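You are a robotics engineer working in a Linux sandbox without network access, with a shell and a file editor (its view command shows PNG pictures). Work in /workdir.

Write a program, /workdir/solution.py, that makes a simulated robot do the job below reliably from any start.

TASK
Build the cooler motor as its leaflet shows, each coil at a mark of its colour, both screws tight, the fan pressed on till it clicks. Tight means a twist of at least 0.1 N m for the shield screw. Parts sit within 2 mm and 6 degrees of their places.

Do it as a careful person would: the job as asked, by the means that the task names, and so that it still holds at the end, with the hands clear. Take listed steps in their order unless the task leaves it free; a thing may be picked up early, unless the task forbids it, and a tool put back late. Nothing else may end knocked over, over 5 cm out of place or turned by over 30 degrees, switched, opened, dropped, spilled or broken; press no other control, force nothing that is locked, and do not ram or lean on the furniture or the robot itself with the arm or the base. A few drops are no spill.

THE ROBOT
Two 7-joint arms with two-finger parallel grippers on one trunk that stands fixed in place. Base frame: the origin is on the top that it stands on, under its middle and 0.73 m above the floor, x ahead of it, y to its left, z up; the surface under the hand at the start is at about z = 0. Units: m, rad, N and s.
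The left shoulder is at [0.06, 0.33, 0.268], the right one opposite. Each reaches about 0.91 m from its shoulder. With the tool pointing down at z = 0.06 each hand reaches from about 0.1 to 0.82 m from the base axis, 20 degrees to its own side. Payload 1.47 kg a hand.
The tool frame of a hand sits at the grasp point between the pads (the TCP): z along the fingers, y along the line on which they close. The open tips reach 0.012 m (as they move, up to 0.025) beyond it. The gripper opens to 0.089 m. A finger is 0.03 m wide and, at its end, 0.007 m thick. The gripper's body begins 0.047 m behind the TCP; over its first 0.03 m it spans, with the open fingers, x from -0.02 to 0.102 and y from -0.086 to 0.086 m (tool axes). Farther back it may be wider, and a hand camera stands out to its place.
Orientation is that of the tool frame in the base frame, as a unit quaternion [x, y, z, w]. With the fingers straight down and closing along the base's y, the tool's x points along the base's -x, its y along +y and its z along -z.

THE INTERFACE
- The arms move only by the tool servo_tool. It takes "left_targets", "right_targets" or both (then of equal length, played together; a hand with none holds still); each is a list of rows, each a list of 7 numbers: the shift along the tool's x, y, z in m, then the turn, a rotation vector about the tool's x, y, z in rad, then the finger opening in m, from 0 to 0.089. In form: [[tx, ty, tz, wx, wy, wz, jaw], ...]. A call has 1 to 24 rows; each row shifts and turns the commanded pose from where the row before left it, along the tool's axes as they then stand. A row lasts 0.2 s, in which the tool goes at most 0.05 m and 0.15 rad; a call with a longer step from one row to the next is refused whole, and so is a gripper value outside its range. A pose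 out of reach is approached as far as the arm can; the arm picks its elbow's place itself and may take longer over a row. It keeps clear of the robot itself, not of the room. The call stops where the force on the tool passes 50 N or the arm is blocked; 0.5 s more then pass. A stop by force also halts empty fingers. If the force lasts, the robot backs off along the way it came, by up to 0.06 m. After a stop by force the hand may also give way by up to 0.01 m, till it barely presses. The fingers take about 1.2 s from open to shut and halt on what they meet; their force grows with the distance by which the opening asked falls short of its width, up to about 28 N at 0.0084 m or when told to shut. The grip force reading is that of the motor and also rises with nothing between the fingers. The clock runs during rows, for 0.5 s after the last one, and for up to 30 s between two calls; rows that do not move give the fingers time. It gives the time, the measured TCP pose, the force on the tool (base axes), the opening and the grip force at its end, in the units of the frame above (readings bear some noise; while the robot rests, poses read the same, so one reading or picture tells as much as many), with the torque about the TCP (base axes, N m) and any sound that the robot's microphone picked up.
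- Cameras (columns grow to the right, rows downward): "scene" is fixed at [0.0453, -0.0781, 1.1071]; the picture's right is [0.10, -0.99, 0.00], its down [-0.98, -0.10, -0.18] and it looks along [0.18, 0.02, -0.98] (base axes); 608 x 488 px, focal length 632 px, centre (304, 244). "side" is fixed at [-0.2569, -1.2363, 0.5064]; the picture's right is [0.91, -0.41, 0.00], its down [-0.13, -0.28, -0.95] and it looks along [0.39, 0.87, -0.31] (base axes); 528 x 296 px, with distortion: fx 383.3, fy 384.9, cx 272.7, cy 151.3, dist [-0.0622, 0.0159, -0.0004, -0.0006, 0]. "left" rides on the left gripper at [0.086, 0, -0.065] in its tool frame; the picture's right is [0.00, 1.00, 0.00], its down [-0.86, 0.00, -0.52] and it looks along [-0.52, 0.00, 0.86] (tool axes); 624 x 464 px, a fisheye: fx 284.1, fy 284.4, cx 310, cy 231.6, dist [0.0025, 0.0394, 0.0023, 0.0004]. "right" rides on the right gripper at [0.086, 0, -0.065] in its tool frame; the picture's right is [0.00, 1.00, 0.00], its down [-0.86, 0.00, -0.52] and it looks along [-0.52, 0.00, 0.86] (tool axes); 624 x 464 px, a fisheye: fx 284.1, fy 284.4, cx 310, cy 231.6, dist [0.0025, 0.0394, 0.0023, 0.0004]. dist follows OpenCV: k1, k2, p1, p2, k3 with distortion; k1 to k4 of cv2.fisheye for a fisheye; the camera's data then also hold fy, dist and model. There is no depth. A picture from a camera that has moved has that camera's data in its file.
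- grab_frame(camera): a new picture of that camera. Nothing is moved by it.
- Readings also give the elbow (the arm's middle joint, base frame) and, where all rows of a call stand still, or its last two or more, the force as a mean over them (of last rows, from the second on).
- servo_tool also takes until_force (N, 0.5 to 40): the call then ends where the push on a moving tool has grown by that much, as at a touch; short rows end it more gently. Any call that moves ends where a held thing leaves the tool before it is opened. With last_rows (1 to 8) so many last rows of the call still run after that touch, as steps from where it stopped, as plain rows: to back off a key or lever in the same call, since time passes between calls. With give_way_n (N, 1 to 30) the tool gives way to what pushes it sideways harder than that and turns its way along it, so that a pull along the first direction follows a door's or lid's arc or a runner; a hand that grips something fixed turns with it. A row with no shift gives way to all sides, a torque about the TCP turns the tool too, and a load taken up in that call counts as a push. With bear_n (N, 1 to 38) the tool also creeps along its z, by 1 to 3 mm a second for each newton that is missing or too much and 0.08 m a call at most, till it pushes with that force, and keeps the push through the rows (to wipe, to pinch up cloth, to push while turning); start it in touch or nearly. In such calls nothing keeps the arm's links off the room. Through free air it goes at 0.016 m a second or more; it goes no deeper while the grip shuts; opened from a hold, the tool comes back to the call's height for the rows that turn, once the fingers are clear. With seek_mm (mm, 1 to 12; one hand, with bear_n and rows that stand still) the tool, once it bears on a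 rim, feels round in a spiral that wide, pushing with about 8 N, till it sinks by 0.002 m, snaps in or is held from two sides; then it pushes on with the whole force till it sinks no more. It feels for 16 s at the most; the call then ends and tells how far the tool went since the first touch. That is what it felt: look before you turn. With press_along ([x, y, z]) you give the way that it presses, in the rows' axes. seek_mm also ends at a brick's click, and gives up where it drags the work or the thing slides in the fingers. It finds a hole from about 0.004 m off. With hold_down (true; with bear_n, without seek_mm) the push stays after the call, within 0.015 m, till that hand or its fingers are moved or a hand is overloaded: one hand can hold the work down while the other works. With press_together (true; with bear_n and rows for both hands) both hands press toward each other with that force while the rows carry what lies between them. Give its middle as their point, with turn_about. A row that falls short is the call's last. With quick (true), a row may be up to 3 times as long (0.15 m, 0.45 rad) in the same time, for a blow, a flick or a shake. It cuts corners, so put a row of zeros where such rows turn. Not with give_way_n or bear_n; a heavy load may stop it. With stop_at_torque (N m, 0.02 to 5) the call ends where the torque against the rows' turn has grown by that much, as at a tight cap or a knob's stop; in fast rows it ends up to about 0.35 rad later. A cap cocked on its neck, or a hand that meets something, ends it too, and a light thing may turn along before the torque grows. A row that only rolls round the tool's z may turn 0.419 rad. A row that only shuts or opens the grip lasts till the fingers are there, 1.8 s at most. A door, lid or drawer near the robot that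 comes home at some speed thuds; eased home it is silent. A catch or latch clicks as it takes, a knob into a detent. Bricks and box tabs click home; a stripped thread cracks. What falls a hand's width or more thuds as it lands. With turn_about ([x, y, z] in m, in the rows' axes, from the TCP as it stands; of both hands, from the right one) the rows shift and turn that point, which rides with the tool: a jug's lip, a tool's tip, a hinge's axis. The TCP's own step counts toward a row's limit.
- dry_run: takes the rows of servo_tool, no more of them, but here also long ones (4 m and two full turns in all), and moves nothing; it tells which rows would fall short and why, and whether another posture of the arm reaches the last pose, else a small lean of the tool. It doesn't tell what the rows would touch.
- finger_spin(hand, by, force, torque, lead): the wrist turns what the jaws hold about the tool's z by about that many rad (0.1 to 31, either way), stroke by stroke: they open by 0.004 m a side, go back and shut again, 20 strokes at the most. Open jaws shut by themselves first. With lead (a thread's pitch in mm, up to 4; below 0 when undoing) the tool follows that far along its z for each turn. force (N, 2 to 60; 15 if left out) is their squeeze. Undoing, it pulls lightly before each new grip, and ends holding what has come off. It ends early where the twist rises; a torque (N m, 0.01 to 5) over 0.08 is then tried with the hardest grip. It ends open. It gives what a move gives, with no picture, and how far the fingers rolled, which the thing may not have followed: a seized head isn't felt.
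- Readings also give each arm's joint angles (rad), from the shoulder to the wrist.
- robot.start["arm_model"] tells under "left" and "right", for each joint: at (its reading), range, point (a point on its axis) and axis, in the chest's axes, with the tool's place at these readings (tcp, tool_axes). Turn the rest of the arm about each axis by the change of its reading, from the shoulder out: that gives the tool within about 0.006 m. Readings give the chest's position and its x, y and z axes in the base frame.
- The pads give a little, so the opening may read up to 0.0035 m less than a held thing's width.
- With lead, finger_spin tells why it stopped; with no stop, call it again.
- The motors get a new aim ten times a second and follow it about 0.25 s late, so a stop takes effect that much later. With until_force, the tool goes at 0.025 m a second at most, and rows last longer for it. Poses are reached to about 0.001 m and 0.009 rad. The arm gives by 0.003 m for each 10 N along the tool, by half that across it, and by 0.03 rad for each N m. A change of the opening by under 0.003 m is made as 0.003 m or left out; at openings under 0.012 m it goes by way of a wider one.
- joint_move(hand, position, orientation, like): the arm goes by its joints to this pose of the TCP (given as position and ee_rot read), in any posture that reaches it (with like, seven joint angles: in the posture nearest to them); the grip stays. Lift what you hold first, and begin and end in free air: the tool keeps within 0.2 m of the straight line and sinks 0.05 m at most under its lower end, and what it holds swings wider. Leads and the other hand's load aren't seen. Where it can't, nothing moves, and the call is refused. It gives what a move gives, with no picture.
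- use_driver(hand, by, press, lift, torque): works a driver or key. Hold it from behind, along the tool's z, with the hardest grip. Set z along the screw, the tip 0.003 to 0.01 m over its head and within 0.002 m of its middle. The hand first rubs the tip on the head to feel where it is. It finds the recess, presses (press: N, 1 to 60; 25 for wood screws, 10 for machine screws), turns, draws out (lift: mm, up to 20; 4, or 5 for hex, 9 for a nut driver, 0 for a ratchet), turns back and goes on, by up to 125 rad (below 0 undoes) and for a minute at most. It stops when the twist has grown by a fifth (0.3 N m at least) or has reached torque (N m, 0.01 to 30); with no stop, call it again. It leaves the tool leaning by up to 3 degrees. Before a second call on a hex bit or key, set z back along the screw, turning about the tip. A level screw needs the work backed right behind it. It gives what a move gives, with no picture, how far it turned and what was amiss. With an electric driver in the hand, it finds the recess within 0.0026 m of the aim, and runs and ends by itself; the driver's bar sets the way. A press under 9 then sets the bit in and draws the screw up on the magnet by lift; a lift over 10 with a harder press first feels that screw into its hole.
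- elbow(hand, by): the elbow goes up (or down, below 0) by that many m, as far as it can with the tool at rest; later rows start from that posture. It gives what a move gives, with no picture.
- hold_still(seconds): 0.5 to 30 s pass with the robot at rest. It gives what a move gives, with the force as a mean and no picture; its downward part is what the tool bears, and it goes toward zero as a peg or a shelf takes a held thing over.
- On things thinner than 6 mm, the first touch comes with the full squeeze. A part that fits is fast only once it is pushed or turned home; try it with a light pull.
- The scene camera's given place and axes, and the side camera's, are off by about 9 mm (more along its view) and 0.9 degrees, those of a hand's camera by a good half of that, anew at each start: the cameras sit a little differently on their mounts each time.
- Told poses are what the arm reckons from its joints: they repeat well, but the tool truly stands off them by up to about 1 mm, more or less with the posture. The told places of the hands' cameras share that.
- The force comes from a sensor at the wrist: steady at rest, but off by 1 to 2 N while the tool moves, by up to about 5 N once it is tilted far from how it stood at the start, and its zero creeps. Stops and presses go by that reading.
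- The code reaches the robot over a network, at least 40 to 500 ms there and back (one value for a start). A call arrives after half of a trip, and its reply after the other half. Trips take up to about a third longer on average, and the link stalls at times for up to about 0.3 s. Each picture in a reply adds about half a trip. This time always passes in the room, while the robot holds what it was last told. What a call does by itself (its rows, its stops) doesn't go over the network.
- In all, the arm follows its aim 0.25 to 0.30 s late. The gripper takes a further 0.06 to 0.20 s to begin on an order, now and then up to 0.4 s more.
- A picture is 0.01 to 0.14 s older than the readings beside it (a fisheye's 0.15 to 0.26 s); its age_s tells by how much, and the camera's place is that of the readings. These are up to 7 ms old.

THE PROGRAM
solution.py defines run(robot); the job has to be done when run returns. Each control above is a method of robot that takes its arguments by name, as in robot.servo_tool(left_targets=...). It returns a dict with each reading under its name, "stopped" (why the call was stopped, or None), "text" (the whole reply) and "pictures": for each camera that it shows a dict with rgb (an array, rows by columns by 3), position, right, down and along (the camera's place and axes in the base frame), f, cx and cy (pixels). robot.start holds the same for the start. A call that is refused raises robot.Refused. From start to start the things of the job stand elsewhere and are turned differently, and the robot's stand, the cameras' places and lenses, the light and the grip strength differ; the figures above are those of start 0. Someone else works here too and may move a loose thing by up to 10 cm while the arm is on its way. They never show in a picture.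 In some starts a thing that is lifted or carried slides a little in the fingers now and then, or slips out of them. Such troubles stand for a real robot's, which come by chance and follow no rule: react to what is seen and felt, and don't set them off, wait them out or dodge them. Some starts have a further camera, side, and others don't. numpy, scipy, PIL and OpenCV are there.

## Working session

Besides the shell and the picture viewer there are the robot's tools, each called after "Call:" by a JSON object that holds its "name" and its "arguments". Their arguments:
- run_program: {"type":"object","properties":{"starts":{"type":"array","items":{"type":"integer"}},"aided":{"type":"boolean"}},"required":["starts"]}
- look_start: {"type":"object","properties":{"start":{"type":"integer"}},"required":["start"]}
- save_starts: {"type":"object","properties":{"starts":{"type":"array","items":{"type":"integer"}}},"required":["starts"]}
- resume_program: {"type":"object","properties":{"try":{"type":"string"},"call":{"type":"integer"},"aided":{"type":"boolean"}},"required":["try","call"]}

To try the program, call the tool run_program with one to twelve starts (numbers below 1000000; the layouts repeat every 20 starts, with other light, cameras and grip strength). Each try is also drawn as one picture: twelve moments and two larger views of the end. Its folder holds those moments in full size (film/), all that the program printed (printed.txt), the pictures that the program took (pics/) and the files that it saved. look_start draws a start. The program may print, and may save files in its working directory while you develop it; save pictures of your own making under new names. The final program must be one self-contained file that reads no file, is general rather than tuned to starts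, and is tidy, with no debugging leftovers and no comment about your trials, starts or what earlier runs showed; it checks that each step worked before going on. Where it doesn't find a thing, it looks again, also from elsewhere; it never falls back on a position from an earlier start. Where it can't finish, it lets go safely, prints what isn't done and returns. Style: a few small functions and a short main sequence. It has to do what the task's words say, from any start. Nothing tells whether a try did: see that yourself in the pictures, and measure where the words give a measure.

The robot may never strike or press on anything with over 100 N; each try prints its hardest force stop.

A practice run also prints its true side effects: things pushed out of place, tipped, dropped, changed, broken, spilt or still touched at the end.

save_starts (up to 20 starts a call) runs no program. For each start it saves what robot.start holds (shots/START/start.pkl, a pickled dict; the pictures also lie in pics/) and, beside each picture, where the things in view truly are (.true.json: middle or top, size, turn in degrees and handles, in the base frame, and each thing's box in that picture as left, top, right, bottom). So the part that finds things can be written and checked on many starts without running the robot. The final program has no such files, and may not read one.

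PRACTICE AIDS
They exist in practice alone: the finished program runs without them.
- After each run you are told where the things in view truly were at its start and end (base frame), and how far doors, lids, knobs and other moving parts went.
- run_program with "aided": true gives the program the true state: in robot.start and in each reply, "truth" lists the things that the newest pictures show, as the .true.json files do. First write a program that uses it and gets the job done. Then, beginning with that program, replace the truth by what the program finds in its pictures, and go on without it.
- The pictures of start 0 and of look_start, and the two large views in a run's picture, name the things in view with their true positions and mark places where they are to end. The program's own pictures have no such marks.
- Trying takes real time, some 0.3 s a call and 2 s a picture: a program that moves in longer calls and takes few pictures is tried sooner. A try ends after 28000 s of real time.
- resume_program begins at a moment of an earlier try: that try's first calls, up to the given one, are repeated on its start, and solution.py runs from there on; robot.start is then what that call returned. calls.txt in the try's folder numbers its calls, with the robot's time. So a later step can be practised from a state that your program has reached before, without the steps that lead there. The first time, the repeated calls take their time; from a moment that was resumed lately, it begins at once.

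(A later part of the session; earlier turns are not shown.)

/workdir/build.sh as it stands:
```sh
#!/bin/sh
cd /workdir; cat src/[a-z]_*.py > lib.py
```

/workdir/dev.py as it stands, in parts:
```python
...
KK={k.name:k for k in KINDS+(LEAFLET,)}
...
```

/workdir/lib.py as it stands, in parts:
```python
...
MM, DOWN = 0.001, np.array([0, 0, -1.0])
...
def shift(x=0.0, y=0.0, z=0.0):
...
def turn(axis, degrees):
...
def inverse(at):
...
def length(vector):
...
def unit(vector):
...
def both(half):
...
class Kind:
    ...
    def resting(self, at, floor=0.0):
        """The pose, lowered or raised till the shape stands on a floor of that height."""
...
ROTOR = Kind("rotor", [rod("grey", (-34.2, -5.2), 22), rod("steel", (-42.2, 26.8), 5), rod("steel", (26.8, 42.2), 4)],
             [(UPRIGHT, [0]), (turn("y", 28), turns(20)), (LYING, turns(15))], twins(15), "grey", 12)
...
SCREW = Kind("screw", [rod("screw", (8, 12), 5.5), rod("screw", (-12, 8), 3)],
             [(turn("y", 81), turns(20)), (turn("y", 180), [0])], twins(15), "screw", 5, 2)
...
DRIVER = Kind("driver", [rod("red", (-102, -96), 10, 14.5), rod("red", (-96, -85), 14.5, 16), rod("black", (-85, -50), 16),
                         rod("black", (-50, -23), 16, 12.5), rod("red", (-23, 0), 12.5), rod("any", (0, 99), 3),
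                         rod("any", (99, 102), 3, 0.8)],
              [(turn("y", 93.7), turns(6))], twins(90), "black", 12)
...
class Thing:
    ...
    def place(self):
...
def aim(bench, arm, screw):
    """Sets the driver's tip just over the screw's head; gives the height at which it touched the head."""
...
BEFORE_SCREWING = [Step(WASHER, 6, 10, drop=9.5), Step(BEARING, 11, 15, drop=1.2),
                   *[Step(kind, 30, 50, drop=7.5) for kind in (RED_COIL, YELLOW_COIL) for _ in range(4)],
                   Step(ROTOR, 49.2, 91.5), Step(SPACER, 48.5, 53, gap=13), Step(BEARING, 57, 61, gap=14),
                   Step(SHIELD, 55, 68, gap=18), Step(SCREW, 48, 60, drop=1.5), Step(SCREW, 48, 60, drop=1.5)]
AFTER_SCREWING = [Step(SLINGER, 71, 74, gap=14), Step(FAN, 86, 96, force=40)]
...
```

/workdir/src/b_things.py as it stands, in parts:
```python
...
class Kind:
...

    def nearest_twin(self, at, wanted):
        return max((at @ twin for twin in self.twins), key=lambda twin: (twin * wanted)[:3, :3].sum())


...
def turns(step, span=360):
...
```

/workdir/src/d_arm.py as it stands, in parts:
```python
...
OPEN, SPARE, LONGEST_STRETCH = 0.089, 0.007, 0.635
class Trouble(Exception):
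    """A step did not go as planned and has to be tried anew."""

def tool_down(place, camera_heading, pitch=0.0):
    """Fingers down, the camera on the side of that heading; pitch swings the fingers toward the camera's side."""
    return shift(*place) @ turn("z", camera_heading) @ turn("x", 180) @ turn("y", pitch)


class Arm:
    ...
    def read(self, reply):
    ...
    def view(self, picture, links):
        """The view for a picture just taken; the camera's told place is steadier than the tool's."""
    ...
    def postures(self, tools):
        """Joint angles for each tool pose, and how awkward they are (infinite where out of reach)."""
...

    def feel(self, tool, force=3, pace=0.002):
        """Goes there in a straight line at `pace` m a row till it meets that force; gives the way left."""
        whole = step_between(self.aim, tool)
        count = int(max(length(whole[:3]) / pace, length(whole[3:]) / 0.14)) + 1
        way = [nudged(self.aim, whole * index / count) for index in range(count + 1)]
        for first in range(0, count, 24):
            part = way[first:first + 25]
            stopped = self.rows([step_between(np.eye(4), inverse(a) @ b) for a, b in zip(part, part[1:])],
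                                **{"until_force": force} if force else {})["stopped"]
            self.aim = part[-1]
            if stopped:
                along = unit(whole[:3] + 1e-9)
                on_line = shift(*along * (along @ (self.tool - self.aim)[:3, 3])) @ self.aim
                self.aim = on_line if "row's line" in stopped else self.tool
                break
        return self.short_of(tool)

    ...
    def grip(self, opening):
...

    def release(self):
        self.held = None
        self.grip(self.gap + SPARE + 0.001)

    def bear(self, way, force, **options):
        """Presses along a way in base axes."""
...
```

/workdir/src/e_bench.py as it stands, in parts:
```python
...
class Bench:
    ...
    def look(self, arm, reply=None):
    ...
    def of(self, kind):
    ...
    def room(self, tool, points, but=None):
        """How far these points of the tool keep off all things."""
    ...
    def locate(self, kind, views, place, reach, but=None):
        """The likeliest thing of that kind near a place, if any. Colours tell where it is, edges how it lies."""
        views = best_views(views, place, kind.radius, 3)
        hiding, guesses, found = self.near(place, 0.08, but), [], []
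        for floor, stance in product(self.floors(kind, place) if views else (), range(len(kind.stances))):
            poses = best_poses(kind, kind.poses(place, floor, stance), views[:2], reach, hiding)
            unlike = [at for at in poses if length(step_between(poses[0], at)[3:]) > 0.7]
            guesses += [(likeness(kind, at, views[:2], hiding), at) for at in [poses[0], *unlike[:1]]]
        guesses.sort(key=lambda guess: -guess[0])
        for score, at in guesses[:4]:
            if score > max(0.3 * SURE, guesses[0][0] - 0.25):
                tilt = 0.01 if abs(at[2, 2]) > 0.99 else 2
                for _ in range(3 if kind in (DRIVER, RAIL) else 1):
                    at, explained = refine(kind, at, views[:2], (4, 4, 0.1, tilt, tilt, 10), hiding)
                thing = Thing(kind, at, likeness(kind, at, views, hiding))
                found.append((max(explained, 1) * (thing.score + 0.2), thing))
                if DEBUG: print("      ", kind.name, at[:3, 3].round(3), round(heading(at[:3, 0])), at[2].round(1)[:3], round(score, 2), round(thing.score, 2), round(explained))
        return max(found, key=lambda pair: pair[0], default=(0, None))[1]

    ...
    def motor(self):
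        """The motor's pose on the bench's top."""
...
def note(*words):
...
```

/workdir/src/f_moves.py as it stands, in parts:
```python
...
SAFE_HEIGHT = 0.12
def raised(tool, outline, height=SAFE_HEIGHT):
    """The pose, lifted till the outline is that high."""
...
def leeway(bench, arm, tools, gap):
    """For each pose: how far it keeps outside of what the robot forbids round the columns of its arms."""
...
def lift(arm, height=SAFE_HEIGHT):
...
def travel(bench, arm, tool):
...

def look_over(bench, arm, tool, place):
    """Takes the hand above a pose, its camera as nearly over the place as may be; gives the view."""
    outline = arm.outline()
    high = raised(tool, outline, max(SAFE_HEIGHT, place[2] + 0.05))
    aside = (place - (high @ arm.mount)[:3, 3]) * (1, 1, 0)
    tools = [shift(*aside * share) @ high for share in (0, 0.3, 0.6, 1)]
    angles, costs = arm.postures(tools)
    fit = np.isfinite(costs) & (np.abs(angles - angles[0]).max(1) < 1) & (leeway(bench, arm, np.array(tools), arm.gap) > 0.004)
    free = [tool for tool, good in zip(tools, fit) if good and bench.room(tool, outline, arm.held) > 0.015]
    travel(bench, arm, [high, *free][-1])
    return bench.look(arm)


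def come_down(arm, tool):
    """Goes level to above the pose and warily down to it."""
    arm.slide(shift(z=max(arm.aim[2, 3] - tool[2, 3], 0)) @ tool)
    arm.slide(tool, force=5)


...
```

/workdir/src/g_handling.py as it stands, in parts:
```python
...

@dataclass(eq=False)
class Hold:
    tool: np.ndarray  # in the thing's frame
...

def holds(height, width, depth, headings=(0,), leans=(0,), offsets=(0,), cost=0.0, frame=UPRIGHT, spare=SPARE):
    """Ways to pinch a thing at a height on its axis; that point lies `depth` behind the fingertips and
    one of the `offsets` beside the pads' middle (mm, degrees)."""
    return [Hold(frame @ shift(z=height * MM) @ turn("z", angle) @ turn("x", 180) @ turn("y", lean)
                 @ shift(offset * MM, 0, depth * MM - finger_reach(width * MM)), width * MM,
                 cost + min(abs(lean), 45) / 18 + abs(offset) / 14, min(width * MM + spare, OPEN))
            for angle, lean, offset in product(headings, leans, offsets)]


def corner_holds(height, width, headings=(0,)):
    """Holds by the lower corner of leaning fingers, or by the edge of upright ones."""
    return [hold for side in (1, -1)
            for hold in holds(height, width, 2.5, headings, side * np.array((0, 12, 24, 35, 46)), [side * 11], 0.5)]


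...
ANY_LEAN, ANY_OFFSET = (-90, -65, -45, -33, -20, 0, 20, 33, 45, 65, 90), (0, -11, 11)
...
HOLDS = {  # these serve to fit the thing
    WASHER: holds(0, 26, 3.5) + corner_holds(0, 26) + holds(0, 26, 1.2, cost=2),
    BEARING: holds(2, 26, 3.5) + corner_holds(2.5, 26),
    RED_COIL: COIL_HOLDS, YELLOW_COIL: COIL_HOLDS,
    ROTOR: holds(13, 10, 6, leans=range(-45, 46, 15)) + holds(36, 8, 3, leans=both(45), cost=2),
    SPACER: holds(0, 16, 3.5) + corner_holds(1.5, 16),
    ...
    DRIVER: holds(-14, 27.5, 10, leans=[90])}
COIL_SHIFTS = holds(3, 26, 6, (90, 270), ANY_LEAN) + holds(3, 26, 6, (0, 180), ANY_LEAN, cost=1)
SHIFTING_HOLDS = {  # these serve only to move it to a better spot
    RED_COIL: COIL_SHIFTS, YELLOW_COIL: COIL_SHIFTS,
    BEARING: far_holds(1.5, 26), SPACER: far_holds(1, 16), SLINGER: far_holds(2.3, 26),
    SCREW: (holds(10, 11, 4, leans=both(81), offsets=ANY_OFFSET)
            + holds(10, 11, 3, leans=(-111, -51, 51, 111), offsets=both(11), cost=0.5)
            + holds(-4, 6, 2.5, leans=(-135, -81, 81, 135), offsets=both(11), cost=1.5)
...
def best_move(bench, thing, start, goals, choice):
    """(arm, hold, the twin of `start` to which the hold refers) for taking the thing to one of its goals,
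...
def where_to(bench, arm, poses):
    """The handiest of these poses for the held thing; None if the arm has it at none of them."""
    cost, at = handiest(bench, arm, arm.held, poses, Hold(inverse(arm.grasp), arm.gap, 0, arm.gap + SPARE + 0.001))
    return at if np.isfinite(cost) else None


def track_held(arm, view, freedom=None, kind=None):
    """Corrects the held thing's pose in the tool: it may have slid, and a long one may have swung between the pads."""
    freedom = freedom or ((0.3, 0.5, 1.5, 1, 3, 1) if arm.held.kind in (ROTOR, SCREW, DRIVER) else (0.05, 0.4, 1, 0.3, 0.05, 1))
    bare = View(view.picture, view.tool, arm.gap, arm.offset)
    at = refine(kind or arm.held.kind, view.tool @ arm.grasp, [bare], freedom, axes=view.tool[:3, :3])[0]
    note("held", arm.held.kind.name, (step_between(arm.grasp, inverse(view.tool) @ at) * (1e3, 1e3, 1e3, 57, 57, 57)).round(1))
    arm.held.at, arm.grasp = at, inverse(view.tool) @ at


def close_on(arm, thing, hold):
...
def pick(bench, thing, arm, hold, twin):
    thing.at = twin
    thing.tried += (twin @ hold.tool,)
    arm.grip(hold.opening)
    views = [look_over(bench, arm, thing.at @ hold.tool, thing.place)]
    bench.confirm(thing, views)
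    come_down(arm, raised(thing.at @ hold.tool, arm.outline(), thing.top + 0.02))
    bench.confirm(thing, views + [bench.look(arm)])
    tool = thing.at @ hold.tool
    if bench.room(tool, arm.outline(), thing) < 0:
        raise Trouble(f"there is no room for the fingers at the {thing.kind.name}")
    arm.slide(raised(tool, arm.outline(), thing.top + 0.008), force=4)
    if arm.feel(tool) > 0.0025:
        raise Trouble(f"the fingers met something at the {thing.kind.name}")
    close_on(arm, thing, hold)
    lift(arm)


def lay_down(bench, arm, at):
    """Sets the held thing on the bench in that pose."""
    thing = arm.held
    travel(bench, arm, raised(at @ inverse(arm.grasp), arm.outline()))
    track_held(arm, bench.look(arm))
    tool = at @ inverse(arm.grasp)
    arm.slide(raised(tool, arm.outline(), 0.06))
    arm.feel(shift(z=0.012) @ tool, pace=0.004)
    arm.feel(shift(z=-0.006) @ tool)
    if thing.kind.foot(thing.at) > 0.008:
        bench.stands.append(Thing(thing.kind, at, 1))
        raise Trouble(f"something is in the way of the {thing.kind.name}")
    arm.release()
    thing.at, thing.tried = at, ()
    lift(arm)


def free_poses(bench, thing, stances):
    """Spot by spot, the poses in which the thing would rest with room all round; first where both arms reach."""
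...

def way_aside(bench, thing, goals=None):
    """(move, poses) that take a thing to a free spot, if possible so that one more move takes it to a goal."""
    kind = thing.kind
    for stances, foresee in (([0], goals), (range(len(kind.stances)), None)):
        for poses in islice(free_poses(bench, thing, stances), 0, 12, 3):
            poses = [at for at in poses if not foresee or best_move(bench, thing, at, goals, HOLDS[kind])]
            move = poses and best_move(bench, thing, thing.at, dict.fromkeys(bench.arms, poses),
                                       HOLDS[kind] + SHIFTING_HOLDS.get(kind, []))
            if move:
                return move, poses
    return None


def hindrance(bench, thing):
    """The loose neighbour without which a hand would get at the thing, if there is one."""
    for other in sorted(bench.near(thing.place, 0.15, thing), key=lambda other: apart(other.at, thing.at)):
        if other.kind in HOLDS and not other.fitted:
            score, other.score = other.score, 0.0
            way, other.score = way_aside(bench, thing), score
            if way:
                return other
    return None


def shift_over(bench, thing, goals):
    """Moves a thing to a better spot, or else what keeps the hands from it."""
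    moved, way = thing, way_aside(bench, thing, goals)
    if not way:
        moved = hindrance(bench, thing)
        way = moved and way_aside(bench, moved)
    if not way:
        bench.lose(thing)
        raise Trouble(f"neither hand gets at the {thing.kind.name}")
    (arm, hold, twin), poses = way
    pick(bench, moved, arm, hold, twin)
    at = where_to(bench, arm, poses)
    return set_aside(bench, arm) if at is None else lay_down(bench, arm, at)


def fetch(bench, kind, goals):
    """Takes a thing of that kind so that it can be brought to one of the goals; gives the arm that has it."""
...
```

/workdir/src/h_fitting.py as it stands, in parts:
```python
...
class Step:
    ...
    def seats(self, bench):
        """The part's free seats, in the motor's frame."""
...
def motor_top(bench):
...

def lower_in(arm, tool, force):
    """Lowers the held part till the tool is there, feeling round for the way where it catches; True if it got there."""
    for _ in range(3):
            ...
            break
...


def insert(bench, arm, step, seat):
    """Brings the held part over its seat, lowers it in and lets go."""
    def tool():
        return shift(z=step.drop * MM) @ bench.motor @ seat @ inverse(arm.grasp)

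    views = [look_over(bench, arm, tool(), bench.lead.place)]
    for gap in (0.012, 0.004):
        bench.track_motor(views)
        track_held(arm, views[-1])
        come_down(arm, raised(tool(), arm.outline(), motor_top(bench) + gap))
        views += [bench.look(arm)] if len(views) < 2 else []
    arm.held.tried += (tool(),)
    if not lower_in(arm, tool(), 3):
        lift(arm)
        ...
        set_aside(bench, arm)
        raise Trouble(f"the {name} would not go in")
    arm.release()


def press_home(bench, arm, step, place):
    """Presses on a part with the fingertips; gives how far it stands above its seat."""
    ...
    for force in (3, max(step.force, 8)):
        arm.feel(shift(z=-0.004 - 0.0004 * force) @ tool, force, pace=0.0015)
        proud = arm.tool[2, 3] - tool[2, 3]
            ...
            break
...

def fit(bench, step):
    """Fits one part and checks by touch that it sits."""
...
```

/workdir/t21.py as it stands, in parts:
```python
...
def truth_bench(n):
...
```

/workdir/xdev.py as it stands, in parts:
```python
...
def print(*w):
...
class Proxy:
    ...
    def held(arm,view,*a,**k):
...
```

```bash
cd /workdir; python - <<'E'
p='src/f_moves.py'; s=open(p).read()
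a=s.index("def look_over"); b=s.index("def come_down")
s=s[:a]+'''def look_over(bench, arm, tool, place):
    """Takes the hand above a pose, its camera as nearly over the place as still shows it; gives the view."""
    outline = arm.outline()
    high = raised(tool, outline, max(SAFE_HEIGHT, place[2] + 0.05))
    aside = (place - (high @ arm.mount)[:3, 3]) * (1, 1, 0)
    tools = np.array([shift(*aside * share) @ high for share in (0, 0.2, 0.4, 0.7, 1)])
    (angles, costs), cameras = arm.postures(tools), tools @ arm.mount
    good = ((costs < costs[0] + 0.5) & (np.abs(angles - angles[0]).max(1) < 1) & (leeway(bench, arm, tools, arm.gap) > 0.004)
            & ((unit(place - cameras[:, :3, 3]) * cameras[:, :3, 2]).sum(1) > 0.84))
    travel(bench, arm, [high, *(tool for tool in tools[good] if bench.room(tool, outline, arm.held) > 0.015)][-1])
    return bench.look(arm)


'''+s[b:]
open(p,'w').write(s)
p='src/e_bench.py'; s=open(p).read()
s=s.replace("(4, 4, 0.1, tilt, tilt, 10)","(4, 4, 0.01, tilt, tilt, 10)")
open(p,'w').write(s)
p='src/d_arm.py'; s=open(p).read()
s=s.replace("def feel(self, tool, force=3, pace=0.002)","def feel(self, tool, force=3, pace=0.0012)")
open(p,'w').write(s)
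p='src/g_handling.py'; s=open(p).read()
s=s.replace('''    return [hold for side in (1, -1)
            for hold in holds(height, width, 2.5, headings, side * np.array((0, 12, 24, 35, 46)), [side * 11], 0.5)]''','''    return [hold for side, cost in ((1, 0.4), (-1, 0.9))
            for hold in holds(height, width, 2.5, headings, side * np.array((0, 12, 24, 35, 46)), [side * 11], cost)]''')
s=s.replace("arm.held.kind in (ROTOR, SCREW, DRIVER)","arm.held.kind is DRIVER")
s=s.replace("it may have slid, and a long one may have swung","it may have slid, and the driver may have swung")
s=s.replace("if arm.feel(tool) > 0.0025:","if arm.feel(tool, pace=0.002) > 0.0025:")
s=s.replace('''COIL_SHIFTS = holds(3, 26, 6, (90, 270), ANY_LEAN) + holds(3, 26, 6, (0, 180), ANY_LEAN, cost=1)''',
'''COIL_SHIFTS = (holds(3, 26, 6, (90, 270), ANY_LEAN) + holds(3, 26, 6, (0, 180), ANY_LEAN, cost=1)
               + holds(0, 26, 3, (90, 270), (-57, -45, -33, 33, 45, 57), both(10), cost=0.5)
               + holds(0, 40, 3, (0, 180), range(-135, 136, 15), cost=2, frame=turn("x", 90)))''')
open(p,'w').write(s)
p='src/h_fitting.py'; s=open(p).read()
a=s.index("def lower_in"); b=s.index("def insert")
s=s[:a]+'''def lower_in(arm, tool):
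    """Lowers the held part till the tool is there, feeling round for the way where it sticks; True if it got there."""
    for _ in range(6):
        before = arm.tool[2, 3]
        arm.feel(shift(z=tool[2, 3] - 0.002 - arm.aim[2, 3]) @ arm.aim)
        note("left", round((arm.tool - tool)[2, 3] * 1e3, 1), ((arm.tool - tool)[:2, 3] * 1e3).round(1))
        if arm.tool[2, 3] < tool[2, 3] + 0.0015:
            break
        if arm.tool[2, 3] > before - 0.001:
            if arm.tool[2, 3] < tool[2, 3] + 0.003:
                break
            reply = arm.bear(DOWN, 6, seek_mm=3)
            note("seek", reply["stopped"], ((arm.tool - tool)[:3, 3] * 1e3).round(1))
    return arm.tool[2, 3] < tool[2, 3] + 0.0045


'''+s[b:]
s=s.replace("lower_in(arm, tool(), 3)","lower_in(arm, tool())")
s=s.replace("    arm.feel(shift(z=0.012) @ tool, pace=0.004)\n    for force","    arm.feel(shift(z=0.008) @ tool, pace=0.003)\n    for force")
s=s.replace("@ tool, force, pace=0.0015)","@ tool, force, pace=0.0008)")
s=s.replace('''def fit(bench, step):''','''def take_back(bench, arm, thing, hold):
    """Takes a part out of the motor again."""
    tool = thing.at @ hold.tool
    arm.grip(hold.opening)
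    come_down(arm, raised(tool, arm.outline(), max(motor_top(bench), thing.top) + 0.004))
    arm.feel(tool)
    close_on(arm, thing, hold)
    lift(arm)


def fit(bench, step):''')
s=s.replace('''    insert(bench, arm, step, seat)
    thing.at = bench.motor @ seat
    proud = press_home(bench, arm, step, thing.place)
    if not -0.0025 < proud < 0.0015:
        thing.at = shift(z=proud) @ thing.at
        raise''','''    insert(bench, arm, step, seat)
    hold = arm.hold()
    arm.release()
    thing.at = bench.motor @ seat
    proud = press_home(bench, arm, step, thing.place)
    if not -0.0025 < proud < 0.002:
        thing.at, thing.score = shift(z=proud) @ thing.at, 0.0
        if proud > 0:
            take_back(bench, arm, thing, hold)
            thing.score = 1.0
        raise''')
s=s.replace('''        raise Trouble(f"the {name} would not go in")
    arm.release()
''','''        raise Trouble(f"the {name} would not go in")
''').replace("over its seat, lowers it in and lets go.","over its seat and lowers it in.")
open(p,'w').write(s)
# Hold moves next to the arm
p='src/g_handling.py'; s=open(p).read()
a=s.index("@dataclass(eq=False)\nclass Hold"); b=s.index("def holds(")
H=s[a:b]; s=s[:a]+s[b:]
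s=s.replace("Hold(inverse(arm.grasp), arm.gap, 0, arm.gap + SPARE + 0.001))","arm.hold())")
open(p,'w').write(s)
p='src/d_arm.py'; s=open(p).read()
s=s.replace("def tool_down(",H+"def tool_down(")
s=s.replace('''    def release(self):
        self.held = None
        self.grip(self.gap + SPARE + 0.001)
''','''    def hold(self):
        return Hold(inverse(self.grasp), self.gap, 0, self.gap + SPARE + 0.001)

    def release(self):
        self.held = None
        self.grip(self.hold().opening)
''')
open(p,'w').write(s)
E
./build.sh; cat > t39.py <<'E'
# planner check for fallen things: t39.py kind stance count
from t21 import *
def fpick(B,th,arm,hold,twin):
    th.at=twin; arm.held=th; arm.grasp=inverse(hold.tool); arm.gap=hold.width-.0005
    tool=twin@hold.tool; out.append(f'<{arm.side[0]}{hold.width*1e3:.0f}/{np.degrees(np.arccos(min(1,-tool[2,2]))):.0f}')
def flay(B,arm,at):
    arm.held.at=at; arm.held=None; out.append(f'z{at[2,2]:.1f}>')
lib.pick=fpick; lib.lay_down=flay
kind=KK[sys.argv[1]]; rng=np.random.default_rng(1); st=next(s for s in BEFORE_SCREWING+AFTER_SCREWING if s.kind is kind)
for stance in map(int,sys.argv[2].split(',')):
  for i in range(int(sys.argv[3])):
    B,H=truth_bench(int(rng.integers(20))); c=B.of(kind)
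    if not c: continue
    th=c[rng.integers(len(c))]; B.things=[t for t in B.things if t.kind is not kind or t is th]; p0=th.place.copy()
    for _ in range(50):
        th.at=kind.resting(shift(*(p0[:2]+rng.normal(0,.025,2)))@turn('z',rng.uniform(0,360))@kind.stances[stance][0])
        if B.room(th.at,kind.corners,th)>.003: break
    p=th.place[:2].round(2); r=min(length(th.place[:2]-a.base[:2]) for a in B.arms); out=[]; t0=time.time()
    try: fetch(B,kind,dict.fromkeys(B.arms,[shift(z=st.drop*MM)@B.motor@s for s in st.seats(B)]))
    except Trouble as e: out.append('FAIL '+str(e)[:12])
    print(stance,p,f'r{r:.2f}',' '.join(out),f'{time.time()-t0:.0f}s',flush=True)
E
(python t39.py "red coil" 1 14 > o1.txt & python t39.py "red coil" 2 8 > o2.txt; wait); head -30 o1.txt o2.txt
```

```text
==> o1.txt <==
1 [0.17 0.37] r0.12 <l40/28 z-0.0> <l26/58 z1.0> <r17/0 17s
1 [0.27 0.13] r0.29 <r26/58 z1.0> <l17/0 4s
1 [0.23 0.23] r0.20 <l40/17 z-0.0> <r40/13 z-0.0> <r40/13 z-0.0> <r40/13 z-0.0> FAIL the red coil 58s
1 [0.28 0.02] r0.38 <r26/58 z1.0> <r17/0 4s
1 [0.2  0.08] r0.28 <r40/2 z-0.0> <r26/58 z1.0> <r17/0 22s
1 [0.16 0.26] r0.12 <l26/58 z1.0> <l17/0 3s
1 [0.2  0.23] r0.17 <l40/17 z-0.0> <l40/13 z-0.0> <l40/13 z-0.0> <l40/13 z-0.0> FAIL the red coil 39s
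1 [0.17 0.22] r0.16 <l40/43 z-0.0> <l40/13 z-0.0> <l40/13 z-0.0> <l40/13 z-0.0> FAIL the red coil 43s
1 [0.32 0.52] r0.32 <l26/58 z1.0> <r17/0 5s
1 [0.21 0.18] r0.21 <l40/28 z-0.0> <l40/13 z-0.0> <l40/13 z-0.0> <l40/13 z-0.0> FAIL the red coil 44s
1 [0.12 0.24] r0.11 <l26/58 z1.0> <l17/0 1s
1 [0.14 0.25] r0.11 <l26/35 z0.0> <r26/58 z1.0> <r17/0 12s
1 [0.28 0.41] r0.23 <l26/58 z1.0> <l17/0 6s
1 [0.24 0.37] r0.18 <l26/58 z1.0> <r17/0 1s

==> o2.txt <==
2 [0.17 0.37] r0.12 <l26/20 z1.0> <l40/30 z-0.0> <l26/25 z0.0> <l26/25 z0.0> FAIL the red coil 54s
2 [0.27 0.13] r0.29 <r26/0 z0.0> <r26/0 z-0.0> <r26/0 z-0.0> <r26/0 z-0.0> FAIL the red coil 63s
2 [0.23 0.23] r0.20 <l26/25 z0.0> <r26/0 z0.0> <r26/0 z0.0> <r26/0 z0.0> FAIL the red coil 66s
2 [0.28 0.02] r0.38 <l26/0 z0.0> <l26/0 z0.0> <l26/0 z0.0> <l26/0 z0.0> FAIL the red coil 56s
2 [0.2  0.08] r0.28 <r26/0 z0.0> <r26/0 z-0.0> <r26/0 z-0.0> <r26/0 z-0.0> FAIL the red coil 60s
2 [0.16 0.26] r0.12 <l26/25 z0.0> <l26/0 z-0.0> <l26/0 z-0.0> <l26/0 z-0.0> FAIL the red coil 62s
2 [0.2  0.23] r0.17 <l26/25 z0.0> <l26/0 z-0.0> <l26/0 z-0.0> <l26/0 z-0.0> FAIL the red coil 42s
2 [0.17 0.22] r0.16 <l40/15 z0.0> <r26/0 z-0.0> <r26/0 z-0.0> <r26/0 z-0.0> FAIL the red coil 40s
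```

```bash
cd /workdir; python - <<'E'
p='src/g_handling.py'; s=open(p).read()
s=s.replace("holds(0, 26, 3, (90, 270), (-57, -45, -33, 33, 45, 57), both(10), cost=0.5)","holds(0, 26, 3, turns(90), (-57, -45, 45, 57), both(10), cost=0.5)")
a=s.index("def way_aside"); b=s.index("def hindrance")
s=s[:a]+'''def way_aside(bench, thing, goals=None):
    """(move, poses) that take a thing to a free spot, if possible so that one more move takes it to a goal,
    or at least sets it upright."""
    kind, choice = thing.kind, HOLDS[thing.kind] + SHIFTING_HOLDS.get(thing.kind, [])

    def ready(at):
        return not goals or best_move(bench, thing, at, goals, HOLDS[kind])

    def rightable(at):
        return not goals or best_move(bench, thing, at, dict.fromkeys(bench.arms, kind.poses(at[:3, 3])[::2]), choice)

    for stance, helps in ((0, ready), (kind.stance_of(thing.at), rightable)):
        for poses in islice(free_poses(bench, thing, [stance]), 0, 12, 3):
            if best_move(bench, thing, thing.at, dict.fromkeys(bench.arms, poses), choice):
                poses = list(filter(helps, poses))
                move = poses and best_move(bench, thing, thing.at, dict.fromkeys(bench.arms, poses), choice)
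                if move:
                    return move, poses
    return None


'''+s[b:]
open(p,'w').write(s)
p='src/b_things.py'; s=open(p).read()
s=s.replace('''    def nearest_twin(''','''    def stance_of(self, at):
        return int(np.argmax([max((at @ twin)[2, :3] @ tilt[2, :3] for twin in self.twins) for tilt, _ in self.stances]))

    def nearest_twin(''')
open(p,'w').write(s)
E
./build.sh; (python t39.py "red coil" 1 14 > o1.txt & (python t39.py "red coil" 2 4; python t39.py rotor 1,2 4) > o2.txt; wait); head -30 o1.txt o2.txt
```

```text
Still running in the background as job /tmp/bash_jobs.1000/bfebaa3ab4dd (pid 13521).
```

```bash
cd /workdir; sleep 5; head -30 o1.txt o2.txt
```

```text
==> o1.txt <==
1 [0.17 0.37] r0.12 <l26/20 z1.0> <l26/20 z1.0> <l26/20 z1.0> FAIL neither hand 190s
1 [0.27 0.13] r0.29 <l17/0 z1.0> <r17/0 z1.0> <l17/0 z1.0> <l17/0 z1.0> FAIL the red coil 193s
1 [0.23 0.23] r0.20 <r17/0 z1.0> <r17/0 z1.0> <r17/0 z1.0> <r17/0 z1.0> FAIL the red coil 190s

==> o2.txt <==
2 [0.17 0.37] r0.12 <l26/20 z1.0> <l26/20 z1.0> <l26/20 z1.0> FAIL neither hand 188s
2 [0.27 0.13] r0.29 <l17/0 z1.0> <r17/0 z1.0> <l17/0 z1.0> <l17/0 z1.0> FAIL the red coil 217s
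2 [0.23 0.23] r0.20 <r17/0 z1.0> <r17/0 z1.0> <r17/0 z1.0> <r17/0 z1.0> FAIL the red coil 103s
```

```bash
cd /workdir; kill -- -13521; sed -i 's/turns(90), (-57, -45, 45, 57), both(10)/turns(90), (-57, -33, 33, 57), both(10)/; s/moved, way = thing, way_aside(bench, thing, goals)$/moved, way = thing, way_aside(bench, thing, goals) or way_aside(bench, thing)/' src/g_handling.py; ./build.sh; (timeout 400 python t39.py "red coil" 1 14 > o1.txt & (timeout 100 python t39.py "red coil" 2 4; timeout 300 python t39.py rotor 1,2 4) > o2.txt; wait); head -30 o1.txt o2.txt
```

```text
==> o1.txt <==
1 [0.17 0.37] r0.12 <l40/28 z-0.0> <l26/58 z1.0> <r17/0 18s
1 [0.27 0.13] r0.29 <r26/58 z1.0> <l17/0 6s
1 [0.23 0.23] r0.20 <l40/17 z-0.0> <r26/58 z1.0> <r17/0 12s
1 [0.28 0.02] r0.38 <r26/58 z1.0> <r17/0 7s
1 [0.2  0.08] r0.28 <r40/2 z-0.0> <r26/58 z1.0> <r17/0 19s
1 [0.16 0.26] r0.12 <l26/58 z1.0> <l17/0 6s
1 [0.2  0.23] r0.17 <l40/17 z-0.0> <r26/58 z1.0> <r17/0 34s
1 [0.17 0.22] r0.16 <l40/43 z-0.0> <r26/58 z1.0> <r17/0 49s
1 [0.32 0.52] r0.32 <l26/58 z1.0> <r17/0 6s
1 [0.21 0.18] r0.21 <l40/28 z-0.0> <r26/58 z1.0> <r17/0 24s
1 [0.12 0.24] r0.11 <l26/58 z1.0> <l17/0 1s
1 [0.14 0.25] r0.11 <l26/35 z0.0> <l26/58 z1.0> <l17/0 24s
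1 [0.28 0.41] r0.23 <l26/58 z1.0> <l17/0 5s
1 [0.24 0.37] r0.18 <l26/58 z1.0> <r17/0 2s

==> o2.txt <==
2 [0.17 0.37] r0.12 <l26/33 z0.0> <r26/57 z1.0> <l17/0 15s
2 [0.27 0.13] r0.29 <r26/0 z-0.0> <l26/57 z1.0> <l17/0 29s
2 [0.23 0.23] r0.20 <l26/25 z0.0> <r26/57 z1.0> <r17/0 14s
2 [0.28 0.02] r0.38 <r26/57 z1.0> <l17/0 6s
1 [ 0.08 -0.18] r0.15 <r10/43 0s
1 [ 0.14 -0.15] r0.20 <r10/17 1s
1 [ 0.49 -0.21] r0.45 <r10/28 0s
1 [0.09 0.04] r0.29 <l10/56 2s
2 [ 0.18 -0.11] r0.26 FAIL neither hand 16s
2 [ 0.15 -0.26] r0.12 FAIL neither hand 5s
2 [ 0.49 -0.23] r0.44 FAIL neither hand 7s
2 [ 0.49 -0.21] r0.45 FAIL neither hand 6s
```

```bash
cd /workdir; ls; wc -l src/*.py; ps aux --sort=-%cpu | head -5 | cut -c1-160
```

```text
build.sh
cache_020_start13.pkl
cache_020_start16.pkl
cache_020_start2.pkl
cache_020_start3.pkl
cache_021_start0.pkl
cam.py
dev.py
dry_all.pkl
dry_pts.pkl
dry_pts2.pkl
dry_pts3.pkl
e1.py
e10.py
e11.py
e12.py
e2.py
e3.py
e4.py
e5.py
e6.py
e7.py
e8.py
e9.py
lg.py
lib.py
mk.sh
mont.py
o1.txt
o2.txt
off.pkl
old_e_arm.py
pics
pm.py
runs
shots
solution.py
src
start0
t1.py
t10.py
t11.py
t12.py
t13.py
t14.py
t15.py
t16.py
t17.py
t18.py
t19.py
t2.py
t20.py
t21.py
t22.py
t23.py
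t24.py
t25.py
t26.py
t27.py
t28.py
t29.py
t3.py
t30.py
t31.py
t32.py
t33.py
t34.py
t35.py
t36.py
t37.py
t38.py
t39.py
t4.py
t5.py
t6.py
t7.py
t8.py
t9.py
tints.pkl
tl.py
top.txt
v
watch.sh
x1.py
x2.py
x_collect.py
x_probe.py
xdev.py
xlib.py
  175 src/a_geometry.py
  131 src/b_things.py
  300 src/c_vision.py
  166 src/d_arm.py
  184 src/e_bench.py
  248 src/f_moves.py
  216 src/g_handling.py
  123 src/h_fitting.py
  140 src/i_driving.py
   40 src/z_main.py
 1723 total
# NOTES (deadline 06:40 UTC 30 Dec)
Leaflet: 1 housing; 2 washer in pocket; 3 bearing; 4 4x red coils; 5 4x yellow; 6 rotor (long shaft up); 7 spacer; 8 bearing; 9 shield; 10 2 screws; 11 slinger; 12 fan.
Layouts: rotor tilted 31deg in layout 10, lying (over the driver) in 16; shield elsewhere in 3, 18.
servo_tool gives no pictures. call ~0.5s real, picture 0.7 s real. tools: xlib.py (dev Arm class), mont.py (montage), tl.py (truth tables)
Rows are relative to persistent COMMANDED pose (track it myself). Fingertip reach beyond TCP: gap .089:.0124 .07:.0186 .05:.0226 .036:.0244 <=.026:.025
J7 dead zone = camera facing own arm base; use joint_move(like=canonical q3=0 IK; Kin class in xlib). cam.py = View class + BA on housing marks (start0 left cam delta ~[-.0023 .0052 -.0107 .005 -.0014 -.0061] cam frame)
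Housing start0 centre (.355,-.089) marks r=.0527 z~.0406. Screws: phillips pan heads. washer/bearings on pedestals w/ pegs. pm.py = montage of pkl snaps
Motion: deadband 1mm/0.009rad (aim updates only when cmd differs by that), then lands with ~0.3mm random error. joint_move is absolute (within .3mm).
Coil (frame: truth centre, +x=tenon, truth yaw): shoe x -12.7..-9.6 (+-7.5, z8..32); white plate x -9.5..-8.1 (+-9.7); tape top z40 x -5.6..4.9 (halfwidth 10.5..12.9); copper back x=7.3; tenon to x=13.3 halfwidth 2.9->5.
Housing: top z40, octagon inner r43.5, outer 55, slot mouth +-3.9, back r49.0 +-5.8, marks r50.3..54.8 +-6.1, bosses r66 OD15 top z40, pocket r13.3 chamfer to 14.4
WORKED (aided): washer: tips z13, grip, touch floor (z10) over pocket, open -> seats at z5..7. coil: radial grip tips z33 offset -1mm (gap reads .0165), TCP at r=.0341, lower to TCP z .075, open to .024 -> falls to z10..
Housing is LOOSE (slides at ~9N). Canonical posture can't reach r<~0.2 from own base (q4 limit), max r~0.72.
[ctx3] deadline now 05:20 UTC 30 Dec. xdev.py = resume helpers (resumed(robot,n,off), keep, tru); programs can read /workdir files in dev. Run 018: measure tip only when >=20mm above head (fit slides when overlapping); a
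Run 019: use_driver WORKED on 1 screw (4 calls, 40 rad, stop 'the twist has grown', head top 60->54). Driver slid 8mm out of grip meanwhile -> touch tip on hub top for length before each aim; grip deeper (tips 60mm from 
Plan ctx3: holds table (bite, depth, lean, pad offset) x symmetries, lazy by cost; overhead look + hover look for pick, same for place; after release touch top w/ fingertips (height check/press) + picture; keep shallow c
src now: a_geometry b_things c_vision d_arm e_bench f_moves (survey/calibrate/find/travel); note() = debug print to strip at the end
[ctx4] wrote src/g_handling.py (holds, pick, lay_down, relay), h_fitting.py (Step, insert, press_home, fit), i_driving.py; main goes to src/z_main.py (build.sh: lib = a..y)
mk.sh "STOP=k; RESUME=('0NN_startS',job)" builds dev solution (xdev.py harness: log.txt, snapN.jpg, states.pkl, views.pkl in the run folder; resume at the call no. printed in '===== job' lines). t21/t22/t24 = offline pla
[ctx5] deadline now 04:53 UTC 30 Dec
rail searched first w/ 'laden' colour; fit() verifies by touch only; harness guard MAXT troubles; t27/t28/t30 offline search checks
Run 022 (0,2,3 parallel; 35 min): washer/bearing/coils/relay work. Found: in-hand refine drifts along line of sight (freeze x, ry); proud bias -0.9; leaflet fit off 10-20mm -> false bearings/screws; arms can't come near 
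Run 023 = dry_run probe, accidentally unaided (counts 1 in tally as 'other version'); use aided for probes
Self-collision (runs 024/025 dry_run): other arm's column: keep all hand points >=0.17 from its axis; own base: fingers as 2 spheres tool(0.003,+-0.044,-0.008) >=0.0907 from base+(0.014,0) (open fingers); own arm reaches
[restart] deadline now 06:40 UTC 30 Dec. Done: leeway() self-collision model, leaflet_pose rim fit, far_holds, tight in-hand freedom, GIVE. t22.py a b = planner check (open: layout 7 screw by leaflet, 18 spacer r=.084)
[29 Dec 02:30] hindrance()/way_aside added (layout 18), shank hold offset 11 (layout 7)
MEMORY: programs run on MY machine (4 GB, 2 cores), sim is remote; run 027 (6 starts) died of OOM (view caches) -> keep each process <250 MB
Run 028 (8 starts aided, parallel OK, ~3 s/call): washer confirm fails in y=-.09 layouts; coil confirm fails on leaning picks; start 13 reached spacer
ALWAYS pipe log output through head (run 028 grep blew context). Findings 028: look_over must keep place inside picture (leaning hand); joint_move refused near base (q4=3.0); lying coil near base needs z-pinch; 50 N stop
TODO after 028: (1) look_over visibility (2) locate z fixed (3) lower_in: second plain feel before seek, slower touches (4) spacer is 10 long? (5) take part back if off seat (6) rotor in-hand tight (7) calibrate w/ close
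USER       PID %CPU %MEM    VSZ   RSS TTY      STAT START   TIME COMMAND
root        51 13.2  0.0      0     0 ?        S    02:04  15:53 [kswapd0]
root       355  0.6  0.0      0     0 ?        I<   02:04   0:46 [kworker/1:1H-kblockd]
root         1  0.5  0.3  65356 12972 ?        S<Ll 02:04   0:36 /process_api --firecracker-init --addr 0.0.0.0:2024 --max-ws-buffer-size 32768 --block-local-co
```

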